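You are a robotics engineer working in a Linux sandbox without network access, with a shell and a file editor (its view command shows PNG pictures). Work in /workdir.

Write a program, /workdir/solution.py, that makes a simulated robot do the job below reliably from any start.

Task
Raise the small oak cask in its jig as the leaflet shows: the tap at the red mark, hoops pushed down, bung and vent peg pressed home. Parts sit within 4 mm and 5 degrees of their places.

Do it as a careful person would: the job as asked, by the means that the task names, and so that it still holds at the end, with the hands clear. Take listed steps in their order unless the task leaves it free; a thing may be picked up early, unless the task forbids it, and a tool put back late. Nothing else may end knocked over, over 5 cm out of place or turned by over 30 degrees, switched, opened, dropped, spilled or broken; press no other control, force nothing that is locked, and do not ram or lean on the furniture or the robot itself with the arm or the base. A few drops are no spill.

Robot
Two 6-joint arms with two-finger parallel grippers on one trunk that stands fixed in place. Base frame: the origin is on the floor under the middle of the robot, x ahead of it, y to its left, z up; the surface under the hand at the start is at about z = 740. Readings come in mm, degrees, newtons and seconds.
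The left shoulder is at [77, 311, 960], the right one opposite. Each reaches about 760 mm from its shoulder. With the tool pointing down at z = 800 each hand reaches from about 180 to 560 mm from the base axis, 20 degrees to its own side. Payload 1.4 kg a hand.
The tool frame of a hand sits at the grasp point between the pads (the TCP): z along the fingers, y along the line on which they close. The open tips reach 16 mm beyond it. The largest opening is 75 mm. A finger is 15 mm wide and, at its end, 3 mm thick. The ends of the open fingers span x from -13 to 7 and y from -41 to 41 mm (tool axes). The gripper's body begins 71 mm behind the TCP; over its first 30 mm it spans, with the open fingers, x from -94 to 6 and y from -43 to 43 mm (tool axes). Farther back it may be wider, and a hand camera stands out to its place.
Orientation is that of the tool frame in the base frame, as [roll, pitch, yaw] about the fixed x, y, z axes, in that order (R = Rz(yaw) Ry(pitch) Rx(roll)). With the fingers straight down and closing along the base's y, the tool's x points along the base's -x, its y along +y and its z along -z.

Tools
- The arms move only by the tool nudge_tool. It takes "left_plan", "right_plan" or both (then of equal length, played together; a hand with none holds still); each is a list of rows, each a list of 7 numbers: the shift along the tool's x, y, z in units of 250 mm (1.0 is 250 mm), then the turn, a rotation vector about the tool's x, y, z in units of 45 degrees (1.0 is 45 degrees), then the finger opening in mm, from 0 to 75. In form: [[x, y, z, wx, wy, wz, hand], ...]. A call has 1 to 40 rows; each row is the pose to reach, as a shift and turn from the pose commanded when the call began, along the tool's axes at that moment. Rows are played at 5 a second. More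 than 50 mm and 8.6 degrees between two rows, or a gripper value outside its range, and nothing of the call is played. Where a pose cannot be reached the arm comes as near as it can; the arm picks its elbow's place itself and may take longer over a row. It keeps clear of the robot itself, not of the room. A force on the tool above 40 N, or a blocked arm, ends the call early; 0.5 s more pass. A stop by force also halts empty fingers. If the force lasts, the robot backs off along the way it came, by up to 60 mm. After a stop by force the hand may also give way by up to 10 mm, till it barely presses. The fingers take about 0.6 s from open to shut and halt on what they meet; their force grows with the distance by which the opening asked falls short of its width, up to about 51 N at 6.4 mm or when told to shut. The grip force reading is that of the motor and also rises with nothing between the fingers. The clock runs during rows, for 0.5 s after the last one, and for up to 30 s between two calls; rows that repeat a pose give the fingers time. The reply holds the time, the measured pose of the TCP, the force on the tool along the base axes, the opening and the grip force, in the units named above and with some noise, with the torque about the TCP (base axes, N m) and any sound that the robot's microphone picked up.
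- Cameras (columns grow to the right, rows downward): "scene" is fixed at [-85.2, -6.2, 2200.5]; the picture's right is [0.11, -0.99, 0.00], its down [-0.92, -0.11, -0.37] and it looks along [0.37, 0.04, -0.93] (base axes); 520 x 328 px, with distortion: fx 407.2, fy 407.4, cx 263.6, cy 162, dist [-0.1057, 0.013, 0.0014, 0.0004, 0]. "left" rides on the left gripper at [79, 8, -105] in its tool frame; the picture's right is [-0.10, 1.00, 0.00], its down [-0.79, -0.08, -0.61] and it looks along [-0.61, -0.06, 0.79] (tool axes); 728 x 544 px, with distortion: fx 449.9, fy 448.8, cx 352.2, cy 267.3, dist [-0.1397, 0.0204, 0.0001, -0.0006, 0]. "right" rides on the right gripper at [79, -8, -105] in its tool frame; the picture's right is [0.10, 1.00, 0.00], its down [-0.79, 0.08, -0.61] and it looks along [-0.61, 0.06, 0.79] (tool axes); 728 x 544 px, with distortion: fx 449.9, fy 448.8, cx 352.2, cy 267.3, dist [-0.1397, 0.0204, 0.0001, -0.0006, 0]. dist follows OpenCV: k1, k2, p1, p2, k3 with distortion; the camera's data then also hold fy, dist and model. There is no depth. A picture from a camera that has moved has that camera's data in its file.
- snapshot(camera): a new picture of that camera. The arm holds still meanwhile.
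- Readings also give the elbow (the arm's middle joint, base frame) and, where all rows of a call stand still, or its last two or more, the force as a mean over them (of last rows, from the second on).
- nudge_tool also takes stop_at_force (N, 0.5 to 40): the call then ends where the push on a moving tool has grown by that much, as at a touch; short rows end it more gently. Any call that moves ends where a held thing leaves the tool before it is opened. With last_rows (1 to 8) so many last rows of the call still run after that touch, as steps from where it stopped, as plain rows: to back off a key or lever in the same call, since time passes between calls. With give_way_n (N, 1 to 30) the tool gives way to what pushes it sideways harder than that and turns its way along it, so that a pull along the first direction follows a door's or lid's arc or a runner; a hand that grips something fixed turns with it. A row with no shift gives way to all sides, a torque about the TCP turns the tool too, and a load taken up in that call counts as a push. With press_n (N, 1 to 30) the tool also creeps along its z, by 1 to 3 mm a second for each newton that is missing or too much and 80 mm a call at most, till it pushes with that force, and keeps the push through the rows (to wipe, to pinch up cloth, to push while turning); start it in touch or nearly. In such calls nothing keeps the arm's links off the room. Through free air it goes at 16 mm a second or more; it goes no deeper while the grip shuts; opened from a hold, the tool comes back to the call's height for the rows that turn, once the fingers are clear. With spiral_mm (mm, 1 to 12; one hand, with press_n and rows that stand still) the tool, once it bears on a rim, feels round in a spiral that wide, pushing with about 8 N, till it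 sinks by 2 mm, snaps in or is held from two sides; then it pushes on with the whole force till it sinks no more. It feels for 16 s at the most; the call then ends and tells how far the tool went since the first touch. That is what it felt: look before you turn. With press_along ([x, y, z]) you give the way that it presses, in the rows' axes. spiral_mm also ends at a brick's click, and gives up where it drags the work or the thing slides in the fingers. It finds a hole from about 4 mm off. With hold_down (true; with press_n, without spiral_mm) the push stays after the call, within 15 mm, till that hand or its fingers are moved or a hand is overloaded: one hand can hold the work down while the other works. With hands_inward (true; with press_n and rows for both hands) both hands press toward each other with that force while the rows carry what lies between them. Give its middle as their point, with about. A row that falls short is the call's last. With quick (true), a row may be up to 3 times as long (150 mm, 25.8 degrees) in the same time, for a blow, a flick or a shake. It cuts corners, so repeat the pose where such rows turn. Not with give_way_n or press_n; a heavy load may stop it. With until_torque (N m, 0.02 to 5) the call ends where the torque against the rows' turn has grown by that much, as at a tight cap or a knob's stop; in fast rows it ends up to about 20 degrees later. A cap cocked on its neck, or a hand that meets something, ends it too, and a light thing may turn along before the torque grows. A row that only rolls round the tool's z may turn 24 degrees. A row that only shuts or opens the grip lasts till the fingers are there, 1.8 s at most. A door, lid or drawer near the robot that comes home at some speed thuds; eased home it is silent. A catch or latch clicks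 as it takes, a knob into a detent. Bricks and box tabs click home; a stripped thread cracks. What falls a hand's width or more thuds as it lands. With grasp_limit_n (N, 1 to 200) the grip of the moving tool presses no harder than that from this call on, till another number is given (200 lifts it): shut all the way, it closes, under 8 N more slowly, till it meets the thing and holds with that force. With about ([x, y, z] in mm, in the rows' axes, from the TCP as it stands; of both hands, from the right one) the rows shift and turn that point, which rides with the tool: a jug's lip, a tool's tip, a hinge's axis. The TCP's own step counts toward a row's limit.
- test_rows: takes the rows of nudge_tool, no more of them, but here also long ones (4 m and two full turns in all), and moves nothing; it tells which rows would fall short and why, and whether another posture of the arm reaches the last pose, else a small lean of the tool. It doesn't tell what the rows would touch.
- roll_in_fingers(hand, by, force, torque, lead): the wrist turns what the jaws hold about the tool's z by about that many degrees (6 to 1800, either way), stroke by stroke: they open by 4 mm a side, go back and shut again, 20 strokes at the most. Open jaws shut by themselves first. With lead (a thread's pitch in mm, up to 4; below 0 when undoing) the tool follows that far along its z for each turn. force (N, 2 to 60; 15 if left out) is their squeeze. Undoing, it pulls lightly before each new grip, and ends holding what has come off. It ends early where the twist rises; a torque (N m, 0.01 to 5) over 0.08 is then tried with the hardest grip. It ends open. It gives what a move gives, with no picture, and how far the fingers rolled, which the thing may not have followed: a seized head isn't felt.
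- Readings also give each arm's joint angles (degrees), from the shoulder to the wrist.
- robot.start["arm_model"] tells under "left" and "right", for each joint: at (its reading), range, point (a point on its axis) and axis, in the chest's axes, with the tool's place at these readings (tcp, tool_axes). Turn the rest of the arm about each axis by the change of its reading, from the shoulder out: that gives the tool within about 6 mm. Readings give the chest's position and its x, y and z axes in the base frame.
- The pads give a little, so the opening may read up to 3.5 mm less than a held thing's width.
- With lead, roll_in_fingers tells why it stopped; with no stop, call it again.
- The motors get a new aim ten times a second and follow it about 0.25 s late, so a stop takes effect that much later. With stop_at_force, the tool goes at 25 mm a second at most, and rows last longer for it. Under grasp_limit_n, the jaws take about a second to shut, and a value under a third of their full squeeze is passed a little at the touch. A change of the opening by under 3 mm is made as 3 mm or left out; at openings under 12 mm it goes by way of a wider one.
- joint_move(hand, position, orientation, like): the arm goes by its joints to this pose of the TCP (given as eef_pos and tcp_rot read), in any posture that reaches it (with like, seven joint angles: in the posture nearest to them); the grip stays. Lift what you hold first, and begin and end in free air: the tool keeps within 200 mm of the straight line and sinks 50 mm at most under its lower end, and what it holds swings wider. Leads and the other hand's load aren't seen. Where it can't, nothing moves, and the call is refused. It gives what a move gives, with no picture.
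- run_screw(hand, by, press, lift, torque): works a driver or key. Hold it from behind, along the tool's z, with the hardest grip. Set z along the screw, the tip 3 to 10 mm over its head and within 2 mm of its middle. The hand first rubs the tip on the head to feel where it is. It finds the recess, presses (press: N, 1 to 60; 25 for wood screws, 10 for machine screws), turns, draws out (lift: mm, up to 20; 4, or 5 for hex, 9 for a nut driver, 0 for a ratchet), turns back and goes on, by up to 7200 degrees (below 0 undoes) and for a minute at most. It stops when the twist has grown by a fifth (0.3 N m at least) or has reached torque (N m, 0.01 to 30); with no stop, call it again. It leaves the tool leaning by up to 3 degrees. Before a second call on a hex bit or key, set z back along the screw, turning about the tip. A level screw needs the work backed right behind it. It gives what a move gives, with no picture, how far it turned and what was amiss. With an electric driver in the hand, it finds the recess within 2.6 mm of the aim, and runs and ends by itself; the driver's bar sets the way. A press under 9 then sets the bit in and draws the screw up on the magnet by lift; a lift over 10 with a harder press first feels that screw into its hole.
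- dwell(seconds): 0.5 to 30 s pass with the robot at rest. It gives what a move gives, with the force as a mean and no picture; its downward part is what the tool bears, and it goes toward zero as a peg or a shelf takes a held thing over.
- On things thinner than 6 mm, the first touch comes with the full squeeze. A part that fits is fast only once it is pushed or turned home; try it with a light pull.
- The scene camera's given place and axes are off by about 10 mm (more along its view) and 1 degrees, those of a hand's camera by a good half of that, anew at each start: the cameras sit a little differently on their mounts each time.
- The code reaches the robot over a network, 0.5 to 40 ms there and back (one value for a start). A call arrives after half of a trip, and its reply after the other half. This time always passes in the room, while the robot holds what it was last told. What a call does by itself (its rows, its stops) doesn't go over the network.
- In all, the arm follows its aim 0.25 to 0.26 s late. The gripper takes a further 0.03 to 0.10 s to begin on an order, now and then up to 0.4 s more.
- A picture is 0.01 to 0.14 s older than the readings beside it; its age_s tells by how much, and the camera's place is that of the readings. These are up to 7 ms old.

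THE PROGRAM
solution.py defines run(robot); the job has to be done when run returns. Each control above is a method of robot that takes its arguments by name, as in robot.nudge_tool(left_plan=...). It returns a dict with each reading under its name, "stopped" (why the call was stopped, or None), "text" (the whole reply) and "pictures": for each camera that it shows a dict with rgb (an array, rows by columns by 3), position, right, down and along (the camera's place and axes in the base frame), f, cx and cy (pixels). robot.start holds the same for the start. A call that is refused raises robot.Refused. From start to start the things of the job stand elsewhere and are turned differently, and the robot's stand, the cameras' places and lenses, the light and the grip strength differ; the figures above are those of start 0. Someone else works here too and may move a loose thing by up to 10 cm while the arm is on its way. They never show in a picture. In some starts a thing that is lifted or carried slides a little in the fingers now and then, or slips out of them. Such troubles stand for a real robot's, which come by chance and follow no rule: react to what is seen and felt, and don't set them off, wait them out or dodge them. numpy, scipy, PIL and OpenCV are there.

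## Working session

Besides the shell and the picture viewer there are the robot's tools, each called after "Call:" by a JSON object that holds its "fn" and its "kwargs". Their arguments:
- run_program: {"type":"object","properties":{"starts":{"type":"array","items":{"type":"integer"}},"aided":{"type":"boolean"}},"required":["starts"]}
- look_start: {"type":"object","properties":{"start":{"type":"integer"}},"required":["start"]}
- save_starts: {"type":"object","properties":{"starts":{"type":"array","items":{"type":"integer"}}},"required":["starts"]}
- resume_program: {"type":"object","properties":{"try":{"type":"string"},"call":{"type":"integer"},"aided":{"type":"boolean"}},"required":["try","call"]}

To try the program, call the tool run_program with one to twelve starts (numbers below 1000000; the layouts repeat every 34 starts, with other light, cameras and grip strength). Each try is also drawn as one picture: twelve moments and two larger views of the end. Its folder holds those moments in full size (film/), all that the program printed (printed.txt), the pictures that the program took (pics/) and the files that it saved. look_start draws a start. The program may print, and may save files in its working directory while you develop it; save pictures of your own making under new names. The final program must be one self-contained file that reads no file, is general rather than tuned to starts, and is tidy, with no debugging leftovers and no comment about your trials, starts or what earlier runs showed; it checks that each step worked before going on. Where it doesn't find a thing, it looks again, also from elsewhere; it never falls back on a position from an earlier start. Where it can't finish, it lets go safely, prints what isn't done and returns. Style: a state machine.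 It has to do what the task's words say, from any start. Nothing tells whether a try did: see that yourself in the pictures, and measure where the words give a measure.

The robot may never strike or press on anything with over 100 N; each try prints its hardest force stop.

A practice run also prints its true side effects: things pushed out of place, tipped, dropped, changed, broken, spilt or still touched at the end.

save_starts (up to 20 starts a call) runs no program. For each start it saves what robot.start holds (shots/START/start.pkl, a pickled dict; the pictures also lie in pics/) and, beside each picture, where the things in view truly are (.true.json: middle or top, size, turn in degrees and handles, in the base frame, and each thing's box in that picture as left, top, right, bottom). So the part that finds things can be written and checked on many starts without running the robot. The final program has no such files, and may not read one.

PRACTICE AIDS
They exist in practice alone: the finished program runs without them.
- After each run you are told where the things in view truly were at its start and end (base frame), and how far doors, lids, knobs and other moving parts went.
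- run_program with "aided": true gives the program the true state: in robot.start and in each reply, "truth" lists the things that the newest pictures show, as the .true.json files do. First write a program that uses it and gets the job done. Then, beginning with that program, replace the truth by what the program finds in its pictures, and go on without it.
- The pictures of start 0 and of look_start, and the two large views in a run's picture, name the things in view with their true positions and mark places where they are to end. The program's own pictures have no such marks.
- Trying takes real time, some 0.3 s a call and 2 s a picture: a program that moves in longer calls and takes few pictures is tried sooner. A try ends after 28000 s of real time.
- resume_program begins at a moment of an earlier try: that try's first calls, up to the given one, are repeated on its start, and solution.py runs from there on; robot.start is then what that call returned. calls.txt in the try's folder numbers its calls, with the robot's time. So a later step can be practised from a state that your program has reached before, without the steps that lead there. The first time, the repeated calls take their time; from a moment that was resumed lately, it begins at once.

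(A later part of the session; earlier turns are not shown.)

```bash
cd /workdir/dev; cat src/87_top* src/89_search* src/90_job*
```

```text
# ---------------------------------------------------------------- the top of the cask

def leaning(cell, slots, angles):
    return cell.bodies["jig"].pose @ SLOTS[slots] @ shift(*FOOT) @ turn(1, angles) @ shift(*-FOOT)


def view_cask(cell, marks, elevation):
    """A picture of some points of the cask (jig frame), by the nearest free arm that can take it; aligned with the jig."""
    jig = cell.bodies["jig"]
    for arm in sorted(cell.arms.values(), key=lambda arm: norm(arm.tool()[:2, 3] - jig.pose[:2, 3])):
        if not arm.held and watch(cell, arm, apply(jig.pose, np.r_[marks, ring(110, 14, 4, 45)]), elevation=elevation):
            return align(cell, cell.look(arm), footing(cell), apply(jig.pose, marks.mean(0)))
    raise Trouble("no camera can get a view of the cask")


def rim_lines(cell, view):
    """For each slot, the outward lean at which the bright line of a stave's rim shows best, and how clearly it does."""
    angles, (a, r) = np.arange(-2, 8, 0.2), grid(np.radians(np.linspace(-13, 13, 7)), [58.8, 54.3, 63.8])
    rims = apply(leaning(cell, np.arange(10)[:, None], angles), np.c_[r * np.cos(a), r * np.sin(a), 150 + 0 * r])
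    pixels, shown = view.shows(rims.reshape(-1, len(r), 3))
    light, shown = [each.reshape(10, len(angles), 7, 3) for each in (sample(view.light()[1], pixels).mean(-1), shown)]
    ridge = np.sort((light[..., 0] - light[..., 1:].max(-1)) * shown.all(-1), -1)[..., -4]
    return np.maximum(angles[ridge.argmax(1)], 0), ridge.max(1)


def measure_leans(cell):
    """Gives the staves in the jig the leans that their rims show. Returns those whose rims are not to be seen."""
    unseen = {slot_of(cell, stave): stave for stave in cell.staves() if stave.stand is cell.bodies["jig"]}
    for elevation in ((45, 85), (65, 88), (30, 48)):
        if unseen:
            with suppress(Trouble):
                marks = apply(SLOTS[list(unseen)], ring(72, 152, 24)[[-1, 1]]).reshape(-1, 3)
                leans, clarity = rim_lines(cell, view_cask(cell, marks, elevation))
                for slot in set(np.flatnonzero(clarity > 0.2)) & set(unseen):
                    unseen.pop(slot).pose = leaning(cell, slot, leans[slot])
    return list(unseen.values())


def crown(cell):
    """What stands at the top of the cask, as marks for the cameras."""
    marks = [body for body in cell.group(cell.bodies["jig"]) if body.pose[2, 3] > TABLE + 100]
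    return marks if cell.bodies["head"] in marks else marks + cell.staves()


def hover(cell, move, anchors):
    """Lines the held part up just above where it enters the cask. Returns that pose, and the arms that watch."""
    arm, body, other = move.arm, move.body, cell.other(move.arm)
    target = bring(cell, move, entries(cell, body))
    marks = apply(target, np.r_[ring(body.shape.half[0] + 2, 1, 8), ring(body.shape.half[0] + 2, 12, 8)])
    planned = [arm.q, arm.calibration.solve(raised(target, -10) @ inv(arm.grip))[0]]
    eyes = [other] * watch(cell, other, marks, [body], planned, arm.tool()[:3, 1], (25, 65)) + [arm]
    sight_held(cell, arm, eyes, anchors, 2.0)
    steer(arm, raised(target, 13), within=2.0, tries=2)
    if not sight_held(cell, arm, eyes, anchors, 0.8):
        raise Trouble(f"the {body.name} is not seen in the fingers")
    return target, eyes


def work_in(arm, target, azimuth, steps):
    """Takes the held part through steps that shift and tip it toward an azimuth.

    A step gives the shift, the height, the tip that lowers that side, and the forces toward that side and down;
    without forces it goes through free air. Returns the height that the part has got to.
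    """
    side = turn(2, azimuth - heading(target[:, 0]))
    for out, z, tip, *forces in steps:
        at = target @ side @ shift(out, 0, z) @ turn(1, tip) @ inv(side)
        if forces:
            bear(arm, at, forces[0] * side[:3, 0] - forces[1] * UP)
        else:
            steer(arm, at, within=max(z / 2, 2.5), tries=2)
    return offset(target, arm.held)[2]


def lift_off(cell, arm, target, eyes, anchors):
    """Takes the held part back up after it has failed to go in, and looks at it anew."""
    work_in(arm, target, 0, [(0, max(offset(target, arm.held)[2], -8), 0), (0, 13, 0)])
    sight_held(cell, arm, eyes, anchors)


def hoop_heights(cell, view, hoop):
    """Heights above the jig of a hoop's lower edge along the side that faces a camera, where its colour shows."""
    jig, radius = cell.bodies["jig"].pose, hoop.shape.half[0]
    heights = SEATS[hoop.name] + np.arange(-12, 66 if hoop.shape is COPPER else 30, 0.5)
    a, z = grid(np.radians(heading(apply(inv(jig), view.pose[:3, 3])) + np.linspace(-48, 48, 25)), heights)
    pixels, shown = view.shows(apply(jig, np.c_[radius * np.cos(a), radius * np.sin(a), z]).reshape(25, -1, 3))
    contrast = (TONES[hoop.shape.tubes[0][4]] - TONES[KIND["oak"]]) * [0, 1, 1]
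    metal = sample(view.light()[1], pixels) @ TO_TONES @ contrast / (contrast @ contrast)
    step = ndimage.convolve1d(metal, np.repeat([0.1, -0.1], 10), mode="nearest") * ndimage.minimum_filter1d(shown, 21)
    step = step.reshape(5, 5, -1).mean(1)
    return heights[step.argmax(1)][step.max(1) > 0.3]


def check_hoop(cell, hoop):
    """Makes sure by sight that a hoop is down on its seat."""
    hoop.pose = cell.bodies["jig"].pose @ shift(0, 0, SEATS[hoop.name])
    for elevation in ((15, 40), (45, 60)):
        heights = hoop_heights(cell, view_cask(cell, ring(75, SEATS[hoop.name] + 8, 12), elevation), hoop)
        if len(heights) > 1 and abs(np.median(heights) - SEATS[hoop.name]) < 3.5:
            return
    raise Trouble(f"the {hoop.name} is not seen on its seat")


def check_seated(cell, body, eyes, anchors):
    """Makes sure by sight that the head, the bung or the peg is home."""
    seat = body.pose = cell.bodies["jig"].pose @ shift(0, 0, SEATS[body.name])
    if not seen(locate(cell, [cell.look(eye) for eye in eyes], anchors, body, [1, 1, 2, 1, 1, 0.01]), 0.5) or not is_home(cell, body):
        raise Trouble(f"the {body.name} is not seen on its seat")
    body.pose = seat


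def fit_copper_hoop(cell, move):
    """Hooks the hoop over the staves that lean out, draws it across the others and works it down."""
    arm, hoop, jig, anchors = move.arm, move.body, cell.bodies["jig"], footing(cell)
    target, eyes = hover(cell, move, anchors)
    azimuth, hooked, drawn = plan_hooking(cell)
    work_in(arm, raised(target, hooked), azimuth, [(0, 13, 8), (0, 1, 8)])
    over = work_in(arm, raised(target, drawn), azimuth, [(-1.5, 0, 8, 0, 0), (-1.5, -6, 2.5, 0, 0.2), (-1.5, -15, 0, 0, 0.3)]) < -6.5
    if over:
        work_in(arm, target, heading(target[:3, 3] - arm.tool()[:3, 3]), [(-3, -21, -2, 0, 0.3), (-2, -27, -6, 0, 0.5)])
        sight_held(cell, arm, eyes[:1], anchors)
    if not over or apply(inv(target) @ hoop.pose, ring(68, 0, 24))[:, 2].min() > -25:
        lift_off(cell, arm, target, eyes, anchors)
        raise Trouble("the copper hoop has not gone over the staves")
    let_go(arm, move.pinch)
    for stave in cell.staves():
        stave.pose = jig.pose @ SLOTS[slot_of(cell, stave)]
    check_hoop(cell, hoop)


def fit_top_hoop(cell, move):
    """Hooks the hoop over the rim across from the fingers, and pushes it down."""
    arm, anchors = move.arm, crown(cell)
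    target, eyes = hover(cell, move, anchors)
    across = heading(target[:3, 3] - arm.tool()[:3, 3])
    steps = [(5, 13, 5), (5, 1.5, 5), (0, -0.5, 5, -0.6, 0.1), (0, -4, 1.5, -0.5, 0.7), (0, -8, 0, 0, 0.7)]
    for aside in (0, 60, -60):
        if work_in(arm, target, across + aside, steps) < -4.5:
            break
        lift_off(cell, arm, target, eyes, anchors)
    else:
        raise Trouble("the top hoop has not gone over the rim")
    let_go(arm, move.pinch)
    check_hoop(cell, move.body)


def set_head(cell, move):
    """Dips one edge of the head inside the rim, slides it up to the staves and presses it down level."""
    arm, anchors = move.arm, crown(cell)
    target, eyes = hover(cell, move, anchors)
    near = heading(arm.kinematics.base - target[:3, 3])
    steps = [(-5, 10, 5), (-5, 0, 5, 0, 0.2), (0, -2, 5, 0.7, 0.2), (0, -4, 1.5, 0.6, 0.8), (0, -12, 0, 0, 1.5)]
    for aside in (0, 120, -120):
        if work_in(arm, target, near + aside, steps) < -4.5:
            break
        lift_off(cell, arm, target, eyes, anchors)
    else:
        raise Trouble("the head has not gone inside the rim")
    work_in(arm, target, 0, [(0, -12, 0, 0, 3), (0, -12, 0, 0, 0.5)])
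    let_go(arm, move.pinch)
    check_seated(cell, move.body, eyes, anchors)


def in_hole(cell, body):
    """Whether a body is the bung or the peg and stands in its hole, pressed home or not."""
    if body.shape not in (BUNG, PEG):
        return False
    error = offset(cell.bodies["jig"].pose @ shift(0, 0, SEATS[body.name]), body)
    return norm(error[:2]) < 6 and -6 < error[2] < 11 and tilt(body.pose) < 15


def insert_plug(cell, move):
    """Feels the bung or the peg into its hole. One that was picked up lying is let go, to be taken anew from above."""
    arm, plug, anchors = move.arm, move.body, crown(cell)
    target, eyes = hover(cell, move, anchors)
    for _ in range(4):
        steer(arm, raised(target, 5))
        sight_held(cell, arm, eyes, anchors, 0.5)
        steer(arm, raised(target, 4))
        bear(arm, raised(target, -2), -0.8 * UP)
        for radius in (2.5, 5):
            if offset(target, plug)[2] > -2.5:
                stir(arm, raised(target, -2), radius, 0.8)
        bear(arm, raised(target, -3), -4 * UP)
        if offset(target, plug)[2] < -4:
            break
        lift_off(cell, arm, target, eyes, anchors)
    else:
        raise Trouble(f"the {plug.name} has not found its hole")
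    if move.pinch is not PINCHES[plug.shape]:
        let_go(arm, move.pinch)


def press_home(cell, move):
    """Presses the held bung or peg ever harder, until it is heard to snap in; failing that, looks at how deep it sits."""
    arm, plug = move.arm, move.body
    seat = cell.bodies["jig"].pose @ shift(0, 0, SEATS[plug.name])
    seat = seat @ turn(2, heading((inv(seat) @ plug.pose)[:, 0]))
    arm.shut(move.pinch.width)
    cell.snapped = False
    for force in (15, 24, 31, 37):
        if arm.held and in_hole(cell, plug) and not cell.snapped:
            arm.thrust(raised(seat, 2) @ inv(arm.grip), -force * UP, arm.grip[:3, 3])
    if not cell.snapped and not in_hole(cell, plug):
        raise Trouble(f"the {plug.name} has left its hole under the push")
    let_go(arm, move.pinch)
    plug.pose = seat
    if not cell.snapped:
        check_seated(cell, plug, [arm], crown(cell))


# ---------------------------------------------------------------- finding a lost part

SEATED, FLAT, PROPPED = [1.5, 1.5, 1.5, 1, 1, 2], [5, 5, 1, 1, 1, 6], [5, 5, 6, 7, 7, 6]


def follow_stand(cell, views, stand):
    """Checks that a rack or the tray is where it was, or finds where it has been moved with all that sits in it."""
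    seats = {body: inv(stand.pose) @ body.pose for body in cell.group(stand)}

    def put(at):
        for body, seat in seats.items():
            body.pose = at @ seat

    moved = candidates(views, stand.shape, heading(stand.pose[:, 0]) + np.arange(-60, 61, 4), stand.pose[:2, 3], (130, 130), 4)
    trials = [(0, stand.pose)]
    for at in [stand.pose] + [at for at, _ in moved]:
        put(at)
        result = refine(cell, views, stand, [4, 4, 0.3, 0.08, 0.08, 3], [body for body in seats if body is not stand])
        trials.append((seen(result) * (result.share + np.mean(result.riders)), stand.pose))
    put(max(trials, key=lambda trial: trial[0])[1])


def fallen(views, body, middle, reach, count):
    """Guesses at where a part lies, on the table or propped on something low, each with its doubt."""
    guesses = []
    for roll, pitch in FALLEN.get(body.shape, [(0, 0)]):
        rest = resting(body.shape, roll, pitch)
        yaws, turns = (range(0, 180, 6), [0, 180]) if pitch else ([0], range(0, 180, 36) if body.shape is BOTTOM else [0])
        for at, _ in candidates(views, body.shape, yaws, middle[:2], reach, count, rest):
            for each in at @ inv(rest) @ turn(2, turns) @ rest:
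                guesses += [(each, FLAT), (raised(each, 7), PROPPED)]
    return guesses


def recognise(cell, views, body, guesses):
    """Gives a part the pose that fits best, starting from some guesses. Returns whether it is seen at all."""
    best, least = None, 0.55
    with cell.without(body):
        for at, sigma in guesses:
            trial = Body(body.name, body.shape, at)
            result = refine(cell, views, trial, sigma, pivot=inv(at) @ shift(*trial.centre()))
            merit = result.overall - 0.03 * (sigma is PROPPED)
            astray = apply(trial.pose, body.shape.corners)[:, 2].min() < TABLE - 5 or trial.centre()[0] < TABLE_EDGE
            known = any(norm(other.centre() - trial.centre()) < 6 for other in cell.bodies.values())
            if seen(result) and merit > least and not astray and not known:
                best, least = trial.pose, merit
    body.pose = body.pose if best is None else best
    return best is not None


def look_over(cell, body, spots):
    """Pictures of some spots from above, with the known things masked that look like the part."""
    views = []
    for arm in cell.arms.values():
        views += filter(None, (look_down(cell, arm, spot) for spot in spots if cell.nearest(spot) is arm))
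        cell.park(arm)
    alike = [other for other in cell.bodies.values() if other is not body and other.shape in (STAVE, TAP_STAVE, body.shape)]
    for view in views:
        view.cover(apply(other.pose, other.shape.corners) for other in alike)
    return views


def look_closely(cell, body):
    """Pictures of a part from two sides."""
    arm, views = cell.nearest(body.centre()), []
    for along in 3 * ring(1, 0, 4, heading(body.centre() - arm.kinematics.base) + 45)[:2]:
        if watch(cell, arm, apply(body.pose, body.shape.skin()[:16]), [body], along=along, elevation=(35, 65)):
            views.append(cell.look(arm))
    return views


def search(cell, body, stand, origin):
    """Finds a part again: where it was last, back at its origin, moved along with its stand, or fallen."""
    last, middle, views = body.pose, body.centre(), []
    rounds = [(middle + ring(80, 0, 3), (middle, (200, 200))), (middle + ring(220, 0, 6, 30), (middle, (380, 380))),
              ([np.array(spot) for sweep in SWEEPS for spots in sweep.values() for spot in spots], WHOLE_TABLE)]
    for spots, region in rounds:
        body.pose, body.stand = origin, stand
        for arm in sorted(cell.arms.values(), key=lambda arm: -arm.tool()[2, 3]):
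            cell.park(arm)
        with cell.wary():
            views += look_over(cell, body, spots)
        if stand not in (None, cell.bodies["jig"]):
            follow_stand(cell, views, stand)
        origin = body.pose
        guesses = [(origin, SEATED), (origin, PROPPED), (last, SEATED), (last, PROPPED)] + fallen(views, body, *region, 2)
        if recognise(cell, views, body, guesses):
            if norm(body.centre() - apply(origin, body.shape.middle)) < 6 and tilt(inv(origin) @ body.pose) < 6:
                return
            body.stand = None
            views += look_closely(cell, body)
            if recognise(cell, views, body, [(body.pose, SEATED)] + fallen(views, body, body.centre(), (30, 30), 1)):
                return
    body.pose, body.stand = origin, None
    raise Trouble(f"the {body.name} cannot be found")


# ---------------------------------------------------------------- the job

PLACERS = {"first iron hoop": lay_in_jig, "bottom": lay_in_jig, "copper hoop": fit_copper_hoop,
           "second iron hoop": fit_top_hoop, "head": set_head, "bung": insert_plug, "peg": insert_plug}
PATIENCE = 7


class Job:
    """The state machine. Each state is a method that does one step and returns the next state.

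    survey -> choose -> [arrange | hand_over] -> fetch -> place -> [inspect | press] -> choose ... -> finish
    A trouble leads to recover, and from there back to the step, to search, or in the end to give_up.
    """

    def __init__(self, robot):
        self.cell = Cell(robot)
        self.surveyed, self.move, self.origins = False, None, {}
        self.fewest, self.setbacks, self.trouble = np.inf, 0, None

    def run(self, state):
        while state:
            try:
                state = state()
            except Exception as trouble:
                self.trouble, self.setbacks = trouble, self.setbacks + 1
                print(f"{state.__name__}: {trouble}")
                state = self.recover if self.setbacks < PATIENCE else self.give_up

    def remaining(self):
        """The parts that are not in place yet, in the leaflet's order."""
        parts = [self.cell.bodies[name] for name in SEATS]
        return [part for part in parts[:2] + self.cell.staves() + parts[2:] if part.stand is not self.cell.bodies["jig"]]

    def carrying(self):
        """The move whose arm has the part in its fingers, if any."""
        moves = filter(None, [self.move, self.move and self.move.lifting])
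        return next((move for move in moves if move.arm.held), None)

    def survey(self):
        with self.cell.wary():
            survey(self.cell)
        self.surveyed = True
        return self.choose

    def choose(self):
        cell, parts, self.move, self.origins = self.cell, self.remaining(), None, {}
        if len(parts) < self.fewest:
            self.fewest, self.setbacks = len(parts), 0
        if not parts:
            return self.finish
        self.move = plan_move(cell, parts[0], entries(cell, parts[0])) if parts[0].name in SEATS else StavePlanner(cell).first_move()
        if self.move is None:
            raise Trouble(f"no arm can put the {parts[0].name} in its place")
        body = self.move.body
        self.origins[body] = body.stand, body.pose
        if not ready(self.move.lifting or self.move):
            return self.arrange
        if in_hole(cell, body):
            return self.press
        return self.hand_over if self.move.lifting else self.fetch

    def arrange(self):
        """Turns, shifts or shoves a part that cannot be taken as it lies."""
        cell, body = self.cell, self.move.body
        self.setbacks += 1
        if self.setbacks > PATIENCE:
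            raise Trouble(f"the {body.name} cannot be brought within reach")
        turning = body.shape is BOTTOM and plan_turn(cell, body, entries(cell, body))
        if turning:
            square_up(cell, turning)
            return self.choose
        shifting = plan_shift(cell, self.move.lifting or self.move)
        if shifting:
            self.move = shifting
            return self.fetch
        if body.centre()[2] < TABLE + 50:
            shove(cell, body)
        return self.search

    def hand_over(self):
        """Has the other arm pick up a lying stave and hold it out upright."""
        if not self.carrying():
            pick(self.cell, self.move.lifting)
        offer(self.cell, self.move)
        return self.fetch

    def fetch(self):
        pick(self.cell, self.move)
        return self.place

    def place(self):
        cell, body, jig = self.cell, self.move.body, self.cell.bodies["jig"]
        if self.move.spots is not None:
            lay_down(cell, self.move, self.move.spots)
            return self.choose
        if body.name not in SEATS:
            clear, body.stand = stand_in_slot(cell, self.move), jig
            return self.choose if clear and self.remaining()[0].shape is not COPPER else self.inspect
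        PLACERS[body.name](cell, self.move)
        if body.shape in (BUNG, PEG):
            return self.press if self.move.arm.held else self.choose
        body.stand = jig
        return self.choose

    def inspect(self):
        """Looks whether all staves in the jig still stand, and how they lean."""
        carrying = self.carrying()
        if carrying:
            self.cell.park(carrying.arm)
        missing = measure_leans(self.cell)
        if not missing:
            return self.place if carrying else self.choose
        if carrying:
            set_aside(self.cell, carrying)
        self.origins = {stave: (stave.stand, stave.pose) for stave in missing}
        return self.search

    def press(self):
        if not self.move.arm.held:
            grasp(self.cell, self.move)
        press_home(self.cell, self.move)
        self.move.body.stand = self.cell.bodies["jig"]
        return self.choose

    def recover(self):
        """Lifts the hands clear and decides where to go on. A plug in its hole stays there, as it would lift the head."""
        if not self.surveyed:
            return self.survey
        for arm in self.cell.arms.values():
            if arm.held and in_hole(self.cell, arm.held):
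                let_go(arm, self.move.pinch)
            back_off(arm)
        carrying = self.carrying()
        if carrying is None:
            return self.search
        if self.setbacks % 3 == 0:
            set_aside(self.cell, carrying)
            return self.search
        if carrying is not self.move:
            return self.hand_over
        return self.inspect if carrying.body.shape is COPPER else self.place

    def search(self):
        """Finds the parts that may have left the origins noted for them."""
        for body, origin in list(self.origins.items()):
            search(self.cell, body, *origin)
            if is_home(self.cell, body) and not in_hole(self.cell, body):
                body.stand = self.cell.bodies["jig"]
            del self.origins[body]
        return self.choose

    def finish(self):
        """Takes both hands clear of the work."""
        for arm in sorted(self.cell.arms.values(), key=lambda arm: -arm.tool()[2, 3]):
            with suppress(Exception):
                self.cell.park(arm)

    def give_up(self):
        if self.carrying():
            with suppress(Exception):
                set_aside(self.cell, self.carrying())
        undone = ", ".join(part.name for part in self.remaining()) if self.surveyed else "all parts"
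        print(f"Giving up: {self.trouble}. Not in place: {undone}.")
        return self.finish


def run(robot):
    job = Job(robot)
    job.run(job.survey)
```

```bash
cd /workdir/dev; cat src/50_arm* src/60_cell*
```

```text
# ---------------------------------------------------------------- motion

class NoWay(Trouble):
    """No free path was found."""


@lru_cache(60)
def hand_spheres(width):
    """Rows of x, y, z and radius that cover the gripper and its camera in the tool frame."""
    rows = []
    for z, count in ((15, 3), (10, 4), (4, 5), (-3, 5), (-10, 6), (-19, 6), (-31, 5), (-45, 5), (-58, 6)):
        thick, back = [np.interp(-z, -line[:, 2], line[:, k]) for line, k in ((FINGER_FRONT, 1), (FINGER_BACK, 0))]
        radius = max(thick, 2.6) / 2
        rows += [(x, side * (width / 2 + radius), z, radius)
                 for x in np.linspace(7 - radius, back + radius, count) for side in (1, -1)]
    rows += [(x, y, -75, 16) for x in np.linspace(-83, -5, 5) for y in (-32, -11, 11, 32)]
    rows += [(-76, 0, -95, 26), (-44, 0, -108, 38), (-44, 0, -140, 38), (-85, 0, -166, 42), (82, 0, -109, 27)]
    return np.array(rows + [(x, 0, -113, 15) for x in (0, 18, 36, 54)], float)


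def fence(x0, x1, y0, y1, z0, z1):
    return Body("fence", Shape().box(x0, x1, y0, y1, z0, z1, "unknown", False), np.eye(4))


class Arm:
    """One arm: its state, its paths through the room, and their execution against the joints' friction."""

    LEVER = np.array([8.0, 8.0, 6.0, 4.5, 3.5, 2.0])
    STIFFNESS = np.array([80.0, 80.0, 80.0, 10.0, 10.0, 10.0])
    FOLDED = np.array([-25.0, 112.0, 55.0, 0.0, 0.0])
    FRICTION = np.array([0.32, 1.05, 0.55, 0.56, 0.55, 0.43])

    def __init__(self, cell, hand):
        self.cell, self.hand = cell, hand
        self.kinematics = Kinematics(cell.robot.start, hand)
        self.calibration = Calibration(self.kinematics, hand)
        self.local = np.eye(4)
        self.held, self.grip = None, None
        self.read(cell.robot.start)
        self.command, self.opening = self.q.copy(), 75.0
        self.sag = np.array([0.0, -0.15, -0.15, 0.0, 0.0, 0.0])
        self.in_step, self.free, self.push = True, True, np.zeros(3)

    # state

    def read(self, reply):
        R = Rotation.from_euler("xyz", reply[self.hand + "_tcp_rot"], degrees=True).as_matrix()
        self.q = self.kinematics.solve(pose(R, reply[self.hand + "_eef_pos"]))[0]
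        self.width = reply[self.hand + "_width"]
        self.force = np.array(reply[self.hand + "_wrist_force"], float)
        self.carry()

    def carry(self):
        if self.held:
            self.held.pose = self.tool() @ self.grip

    def tool(self, q=None):
        return self.local @ self.calibration.tool(self.q if q is None else q)

    def solve(self, T):
        return self.calibration.solve(inv(self.local) @ T)

    @contextmanager
    def unbiased(self):
        """Sets aside the correction that holds only near the present posture."""
        kept, self.local = self.local, np.eye(4)
        try:
            yield
        finally:
            self.local = kept

    def take(self, body):
        self.held, self.grip = body, None if body is None else inv(self.tool()) @ body.pose

    def bodies(self):
        """The hand and the limbs as things that can hide others from a camera."""
        joints = self.kinematics.forward(self.q)[1]
        limbs, corners = Shape(), 38 * np.array([(1, 1, 0), (1, -1, 0), (-1, 0, 1), (-1, 0, -1)])
        for a, b in zip(joints[1:4], joints[2:5]):
            limbs.block(np.r_[a + corners, b + corners], "unknown", False)
        return [Body("hand", hand_shape(round(self.width, 1)), self.tool()), Body("arm", limbs, np.eye(4))]

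    # clearance

    def spheres(self, q, width=None):
        """Centres and radii of spheres that cover the hand and the arm from the elbow on."""
        rows = hand_spheres(round(max(self.width, self.opening) if width is None else width, 1))
        joints = self.kinematics.forward(q)[1]
        share = np.linspace(0, 1, 7)[:, None]
        fore = joints[..., 2:3, :] + share * (joints[..., 3:4, :] - joints[..., 2:3, :])
        upper = joints[..., 1:2, :] + share[4:6] * (joints[..., 2:3, :] - joints[..., 1:2, :])
        points = np.concatenate([apply(self.tool(q), rows[:, :3]), joints[..., 4:5, :], fore, upper], -2)
        return points, np.r_[rows[:, 3], 42, np.full(9, 46.0)]

    def laden(self, q, width=None):
        """The same spheres, and more for the held thing."""
        points, radii = self.spheres(q, width)
        if not self.held:
            return points, radii
        skin = self.held.shape.skin()
        return np.concatenate([points, apply(self.tool(q) @ self.grip, skin)], -2), np.r_[radii, np.ones(len(skin))]

    def gaps(self, q, width=None, skip=(), loaded=True):
        """Least distance of the arm and its load from everything else, for each posture."""
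        spheres, other = (self.laden if loaded else self.spheres)(q, width), self.cell.other(self)
        gap = self.cell.gaps(*spheres, (self.held, *skip))
        return gap if other in skip else np.minimum(gap, apart(spheres, other.spheres(other.q)) - 25)

    # paths

    def steps(self, a, b, size=12.0):
        count = int((np.abs(b - a) * self.LEVER).sum() / 1.5 / size) + 1
        return a + (b - a) * np.arange(1, count + 1)[:, None] / count

    def climb(self, q, spare, rng):
        """Postures that lead step by step from q up into open space and back toward the shoulder."""
        home, chain, gap = np.r_[q[0], self.FOLDED], [], self.gaps(q[None])[0]
        for _ in range(24):
            trials = q + unit(rng.normal(size=(48, 6)) * [1, 1, 1, 1, 0.6, 0.4]) * np.clip(1.5 * gap, 10, 45) / self.LEVER
            gaps, (points, radii) = self.gaps(trials), self.laden(trials)
            low = (points[..., 2] - radii).min(-1)
            merit = np.minimum(gaps, 30) + 0.6 * np.minimum(low, 950) - 0.3 * norm((trials - home) * self.LEVER)
            best = np.argmax(merit + 10 * np.minimum(spare(trials, gaps), 1))
            q, gap = trials[best], gaps[best]
            chain.append(q)
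            if low[best] > 950 and gap > 30:
                break
        return chain + [home]

    def route(self, goal, margin):
        """Corner postures of a free way to the goal, from a lazily checked road map; None if none is found."""
        ends = np.array([self.q, goal])
        end_gaps, end_points = self.gaps(ends), self.tool(ends)[:, :3, 3]
        least_room = min(3, self.kinematics.room(ends).min() - 0.1)

        def spare(q, gaps):
            away = norm(self.tool(q)[:, None, :3, 3] - end_points)
            need = np.minimum(margin, (end_gaps + max(margin / 90, 0.12) * away - 2).min(1))
            return np.minimum(gaps - need, 5 * (self.kinematics.room(q) - least_room))

        def free(a, b):
            q = self.steps(a, b)
            return all((spare(part, self.gaps(part)) >= 0).all() for part in (q[::5], q))

        if free(*ends):
            return [goal]
        rng, nodes, checked = np.random.default_rng(0), ends, {}
        for _ in range(3):
            nodes = np.concatenate([nodes, *(self.climb(end, spare, rng) for end in ends)])
            cost = norm((nodes[:, None] - nodes) * self.LEVER) ** 1.1 + 25
            for (i, j), good in checked.items():
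                cost[i, j] = cost[j, i] = cost[i, j] * good
            for _ in range(120):
                before, chain = dijkstra(cost, indices=1, return_predecessors=True)[1], [0]
                while chain[-1] != 1 and before[0] >= 0:
                    chain.append(before[chain[-1]])
                for i, j in zip(chain, chain[1:]):
                    if (i, j) not in checked:
                        checked[i, j] = free(nodes[i], nodes[j])
                    if not checked[i, j]:
                        cost[i, j] = cost[j, i] = 0
                        break
                else:
                    if before[0] < 0:
                        break
                    return list(nodes[chain[1:]])
        return None

    def travel(self, goal, opening=None):
        """Goes to a posture round all that is known, slower where it passes close."""
        fine, last = [], self.q
        if opening is not None:
            self.opening = opening
        corners = next(filter(None, (self.route(goal, margin) for margin in (32, 18, 7))), None)
        if corners is None:
            raise NoWay(f"no free way for the {self.hand} arm")
        for corner in corners:
            part = self.steps(last, corner, 4.0)
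            stride = np.clip(ndimage.minimum_filter1d(self.gaps(part), 9) / 4.5, 2, 9)
            mark = np.floor(np.cumsum(1 / stride))
            fine += list(part[:-1][np.diff(mark) > 0]) + [corner]
            last = corner
        self.play(np.array(fine))

    def straight(self, stations, step=8.0):
        """Postures along the straight ways of the tool through one pose or several."""
        poses = [self.tool()]
        for T in np.reshape(stations, (-1, 4, 4)):
            way = untwist(inv(poses[-1]) @ T)
            poses += list(between(poses[-1], T, int(max(norm(way[:3]), 3 * norm(way[3:])) / step) + 1))
        q = self.solve(np.array(poses[1:]))[0]
        if self.kinematics.room(q).min() < min(0.5, self.kinematics.room(self.q) - 0.5) or q[:, 2].min() < min(6, self.q[2] - 1):
            raise Trouble(f"the {self.hand} arm cannot follow a straight way")
        return q

    def slide(self, T, step=8.0):
        self.play(self.straight(T, step))

    # execution

    def send(self, commands, opening=None):
        """Plays commanded postures as rows."""
        if opening is not None:
            self.opening = float(np.clip(opening, 0, 75))
        limits = self.kinematics.limits + [0.3, -0.3]
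        queue, last = [], self.command
        for q in np.clip(commands, limits[:, 0], limits[:, 1]):
            for count in itertools.count(1):
                part = np.linspace(last, q, count + 1)
                tools = self.kinematics.tool(part)
                ways = untwist(inv(tools[:-1]) @ tools[1:])
                if norm(ways[:, :3]).max() < 44 and norm(ways[:, 3:]).max() < 7.5 and np.abs(q - last).max() < 20 * count:
                    break
            queue += list(part[1:])
            last = q
        for first in range(0, len(queue), 40):
            part = np.array(queue[first:first + 40])
            ways = untwist(inv(self.kinematics.tool(self.command)) @ self.kinematics.tool(part)) / np.repeat([250, 45], 3)
            self.nudge(np.c_[ways, np.full(len(part), self.opening)].tolist(), part[-1])

    def nudge(self, rows, end, **options):
        """Plays rows that end at a commanded posture, and raises what went wrong in them."""
        reply = self.cell.note(self.cell.robot.nudge_tool(**{self.hand + "_plan": rows}, **options))
        self.command, stopped = end, reply["stopped"]
        if stopped:
            self.command, self.in_step = self.q.copy(), False
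        elif "out of reach" in reply["text"]:
            self.in_step, resting = False, self.q + self.lead(self.q)
            if self.free and norm((resting - end) * self.LEVER) > 18:
                self.command, stopped = resting, "kept from its pose"
        if self.held and (self.width < 0.8 or "left the tool" in (stopped or "")):
            body, self.held = self.held, None
            raise Trouble(f"the {body.name} has slipped out of the fingers")
        if stopped and not (options and "left the tool" in stopped):
            raise Trouble(f"the {self.hand} arm was {stopped}")

    def deflection(self, force, point, q):
        """How far the joints' commands must lead for a point (tool frame) to push with a force (N)."""
        tool, joints, axes = self.kinematics.forward(q)
        return np.degrees(np.cross(axes, apply(tool, [point]) - joints) @ force / 1000 / self.STIFFNESS)

    def lead(self, q):
        """How far the commands must lie beyond postures for the arm to rest there with its load."""
        if not self.held:
            return self.sag
        return self.sag + self.deflection(WEIGHTS[self.held.shape] * UP, apply(self.grip, self.held.shape.middle), q)

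    def play(self, postures):
        """Moves through postures, leading each joint by as much as its friction holds it back."""
        change = np.diff(np.r_[[self.q], postures], axis=0)
        aims = postures + self.lead(postures)
        commands = aims + 0.85 * self.FRICTION * np.clip(change / 0.1, -1, 1)
        self.free, self.push = True, np.zeros(3)
        self.send([*commands, commands[-1], aims[-1]])

    def ease(self, stations, step=4.0, force=None, point=(0, 0, 0), fade=8, tremor=1.8):
        """Goes straight through poses with a tremor that frees the joints of their friction and then dies away.

        With a force (N), a point given in the tool frame pushes on what it meets. Coming through free air, the
        push begins at the end of the way; otherwise the push that is there passes over into the new one.
        """
        postures, wanted = self.straight(stations, step), np.zeros(3) if force is None else force
        rows = 2 + int(norm(wanted - self.push) / 2)
        if self.free:
            share, present = np.r_[np.zeros(len(postures)), np.arange(1, rows + 1)[:rows * (force is not None)] / rows], 0
        else:
            share, present = np.linspace(0, 1, max(rows, len(postures)) + 1)[1:], self.command - self.lead(self.q) - self.q
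        share = np.r_[share, np.ones(fade + 1)][:, None]
        postures = postures[np.minimum(np.arange(len(share)), len(postures) - 1)]
        aims = postures + self.lead(postures) + share * self.deflection(wanted, point, postures[-1]) + (1 - share) * present
        sizes = np.r_[np.full(len(aims) - fade - 1, tremor), np.linspace(tremor, 0.6, fade), 0]
        self.free, self.push = force is None, wanted
        self.send(aims + (sizes * (-1) ** np.arange(len(sizes)))[:, None] * self.FRICTION * [1, 1, -1, 1, 1, 1])

    def thrust(self, T, force, point):
        """Builds up a hard push at a pose and takes it back in the same call. The robot may end it early as blocked."""
        q, ramp = self.solve(T)[0], np.linspace(0.05, 1, 8)
        self.free, self.push = False, ramp[0] * force
        with suppress(Trouble):
            self.send(q + self.lead(q) + np.r_[ramp[1:], 1, 1, ramp[::-1], ramp[0]][:, None] * self.deflection(force, point, q))

    def settle(self, T, within=1.0, point=(0, 0, 0), tries=3):
        """Eases to T through free air until a point given in the tool frame is where T has it."""
        for attempt in range(tries):
            self.ease(T, tremor=2.4 if attempt else 2.0)
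            if self.in_step:
                self.sag = np.clip(self.sag + np.clip(self.command - self.q - self.lead(self.q), -0.6, 0.6) / 3, -1.2, 1.2)
            else:
                self.command, self.in_step = self.q + self.lead(self.q), True
            error = apply(self.tool(), point) - apply(T, point)
            if norm(error * [1, 1, 0.7]) < within:
                break
        return error

    def set_opening(self, opening):
        self.send([self.command] * 2, opening)

    def shut(self, width, opening=0.0, squeeze=200):
        """Closes the fingers in small steps on a thing of about that width."""
        steps = np.arange(max(width - 3, 12.2, opening + 3), self.opening - 3, 4.5)[::-1]
        self.opening = opening
        self.nudge([[0.0] * 6 + [float(each)] for each in (*steps, opening, opening)], self.command, grasp_limit_n=squeeze)


def apart(first, second):
    """Least distance between sets of spheres (many postures of the first) and one other set."""
    (a, ra), (b, rb) = first, second
    keep_a, keep_b = [(r > 12.5) | (np.arange(len(r)) % 6 == 0) for r in (ra, rb)]
    d = cdist(a[..., keep_a, :].reshape(-1, 3), b[keep_b]) - rb[keep_b]
    return (d.min(1).reshape(a.shape[:-2] + (-1,)) - ra[keep_a]).min(-1)


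class Cell:
    """The two arms, their cameras, and what is known of the things on the table."""

    def __init__(self, robot):
        self.robot = robot
        self.bodies = {}
        self.jig_free, self.snapped = True, False
        self.leaflet = Body("leaflet", Shape().box(0, 200, -170, 430, -20, 330, "unknown", False), on_table(738, 0) @ turn(1, 14))
        self.fences = [self.leaflet, fence(-300, 135, -600, 600, 0, 905), fence(-300, 70, -135, 135, 0, 1700),
                       fence(0, 1200, -1200, -575, 0, 930)]
        self.arms = {hand: Arm(self, hand) for hand in HANDS}

    def other(self, arm):
        return self.arms[HANDS[arm.hand == "left"]]

    def nearest(self, spot):
        """The arm whose base is nearer to a spot."""
        return min(self.arms.values(), key=lambda arm: norm(arm.kinematics.base[:2] - spot[:2]))

    def add(self, name, shape, at):
        self.bodies[name] = Body(name, shape, at)
        return self.bodies[name]

    def staves(self):
        return [body for body in self.bodies.values() if body.shape in (STAVE, TAP_STAVE)]

    def group(self, stand):
        """A stand and all that sits in it."""
        return [body for body in self.bodies.values() if stand is not None and stand in (body, body.stand)]

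    @contextmanager
    def without(self, *bodies):
        """Leaves bodies out of the known things for a while."""
        kept = self.bodies
        self.bodies = {name: body for name, body in kept.items() if body not in bodies}
        try:
            yield
        finally:
            self.bodies = kept

    @contextmanager
    def wary(self):
        """Keeps the arms above anything that may stand on the table unknown."""
        self.fences.append(fence(150, 900, -700, 800, 700, 912))
        try:
            yield
        finally:
            self.fences.pop()

    def note(self, reply):
        self.snapped = self.snapped or "snap" in reply["text"].partition("heard")[2]
        for arm in self.arms.values():
            arm.read(reply)
        return reply

    def gaps(self, points, radii, skip=(), floor=TABLE):
        """Least distance of each set of spheres from the table and the things on it."""
        flat, sizes = points.reshape(-1, 3), np.broadcast_to(radii, points.shape[:-1]).ravel()
        gap = np.minimum(flat[:, 2] - sizes - floor, 80)
        for body in [*self.bodies.values(), *self.fences]:
            if body not in skip:
                box = apply(body.pose, body.shape.corners)
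                near = np.flatnonzero(((flat > box.min(0) - 90) & (flat < box.max(0) + 90)).all(1))
                if len(near):
                    gap[near] = np.minimum(gap[near], body.shape.distance(apply(inv(body.pose), flat[near]), sizes[near]))
        return gap.reshape(points.shape[:-1]).min(-1)

    # looking

    def view_of(self, arm, picture):
        view = View(picture, arm.tool() @ arm.calibration.mount(), arm.hand)
        view.q, view.fingers = arm.q.copy(), hand_shape(round(arm.width, 1))
        view.blockers = self.other(arm).bodies()
        view.cover(apply(arm.tool(), view.fingers.corners[:64].reshape(8, 8, 3)))
        return view

    def look(self, arm):
        self.note(self.robot.dwell(seconds=0.5))
        return self.view_of(arm, self.robot.snapshot(camera=arm.hand)["pictures"][arm.hand])

    def own_hand(self, view):
        return Body("hand", view.fingers, view.pose @ inv(self.arms[view.hand].calibration.mount()))

    def scene(self, view):
        return [*self.bodies.values(), *view.blockers, self.own_hand(view), self.leaflet]

    def renew(self, views):
        """Gives earlier views the camera poses of the present calibration."""
        for view in views:
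            calibration = self.arms[view.hand].calibration
            view.pose = calibration.tool(view.q) @ calibration.mount()

    def viewpoints(self, arm, target, distance, elevation, count=6000, row=140):
        """Free postures from which the arm's camera has the target near the given row of its picture."""
        rng = np.random.default_rng(len(self.bodies))
        azimuth = heading(target - arm.kinematics.base) + rng.uniform(-110, 110, count)
        cameras = (shift(*target) @ turn(2, azimuth) @ turn(1, 90 + rng.uniform(*elevation, count))
                   @ shift(0, 0, -rng.uniform(*distance, count)) @ turn(2, rng.uniform(-180, 180, count))
                   @ turn(0, -np.degrees(np.arctan((267 - row) / 450))))
        q, room = arm.solve(cameras @ inv(arm.calibration.mount()))
        q = q[room > 7][:300]
        return q[arm.gaps(q, skip=[self.other(arm)]) > 22] if len(q) else q

    def visible(self, arm, q, points, skip):
        """For each posture and point, whether the arm's camera would see the point."""
        mount = arm.calibration.mount()
        cameras = arm.tool(q) @ mount
        seen = apply(inv(cameras), points)
        x, y = seen[..., 0] / seen[..., 2], seen[..., 1] / seen[..., 2]
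        shown = (seen[..., 2] > 60) & (np.abs(x) < 0.78) & (y > -0.58) & (y < 0.33)
        shown &= np.isinf(hand_shape(round(arm.opening)).cast(mount[:3, 3], unit(seen).reshape(-1, 3) @ mount[:3, :3].T)[0]).reshape(x.shape)
        tall = [body for body in self.bodies.values() if body not in skip and body.shape.half[2] > 20] + self.other(arm).bodies()
        for k, point in enumerate(points):
            shown[:, k] &= cast(tall, point, unit(cameras[:, :3, 3] - point))[0] > norm(seen[:, k])
        return shown

    def park(self, arm):
        """Takes the arm out of the other's way, to its own side."""
        side = 1 if arm.hand == "left" else -1
        arm.local = np.eye(4)
        arm.travel(np.r_[18.0 * side, arm.FOLDED], opening=None if arm.held else 75)

    # calibration

    def sight_fingers(self, view):
        calibration = self.arms[view.hand].calibration
        hand, kept = self.own_hand(view), view.pose
        view.pose = hand.pose @ calibration.nominal
        loose = Loose(view, 1.3 * calibration.SIGMA[6:12])
        result = fit([view], [hand], lambda view: [hand, *self.bodies.values()], [loose], [loose])[hand]
        if result.share > 0.6:
            calibration.mounts.append((inv(hand.pose) @ view.pose, weight_of(loose.covariance, [0.2] * 3 + [0.1] * 3)))
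        view.pose = kept

    def sight_jig(self, view):
        """Finds the jig in a view without trusting the camera's pose; returns where it appears to stand."""
        calibration = self.arms[view.hand].calibration
        known = self.bodies.get("jig")
        middle, reach = (known.pose[:2, 3], (70, 70)) if known else ((560, 50), (330, 420))
        yaws = heading(known.pose[:, 0]) + np.arange(-9, 10, 3) if known else np.arange(-180, 180, 6)
        for at, _ in candidates([view], JIG, yaws, middle, reach, 1, step=2.5 if known else 4.0):
            jig = Body("jig", JIG, at)
            sight = apply(inv(at), view.pose[:3, 3])
            line = turn(2, heading(sight)) @ turn(1, np.degrees(np.arccos(unit(sight)[2])))
            loose = Loose(jig, [5, 5, 18, 3, 3, 3], shift(0, 0, 14) @ line)
            others = [body for body in self.bodies.values() if body is not known]
            fit([view], [jig], lambda view: [jig, self.own_hand(view), *view.blockers, *others], [loose], [loose])
            kept, loose = view.pose, Loose(view, [12, 12, 12, 3, 3, 3])
            result = fit([view], [jig], lambda view: [jig, self.own_hand(view), *view.blockers, *others], [loose])[jig]
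            seen, view.pose = inv(jig.pose) @ view.pose, kept
            if result.share > 0.7 and result.faint > 0.45 and result.count > 40:
                calibration.sightings.append((view.q, seen, weight_of(loose.covariance, [0.5] * 3 + [0.08] * 3)))
                return at
        return None

    def calibrate(self, arm, distance, count):
        """Looks at the jig from postures that differ as much as they can from those used so far."""
        jig, views = self.bodies["jig"], []
        options = self.viewpoints(arm, jig.pose[:3, 3] + 20 * UP, distance, (40, 88))
        options = options[arm.gaps(options) > 22]
        options = options[self.visible(arm, options, apply(jig.pose, JIG.skin()[:24]), [jig]).mean(1) > 0.75]
        chosen, spread = [], np.array([0.5, 1, 1, 1.3, 1.3, 0.6])
        used = [q for q, _, _ in arm.calibration.sightings] or [arm.q]
        while len(chosen) < min(count, len(options)):
            chosen.append(options[cdist(options * spread, np.array(used + chosen) * spread).min(1).argmax()])
        while chosen:
            try:
                arm.travel(chosen.pop(int(np.argmin(norm((chosen - arm.q) * arm.LEVER)))))
            except NoWay:
                continue
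            views.append(self.look(arm))
            if len(arm.calibration.mounts) < 5:
                self.sight_fingers(views[-1])
            self.sight_jig(views[-1])
            jig.pose = arm.calibration.update(jig.pose, np.array([30, 30, 5]) * self.jig_free)
        return views
```

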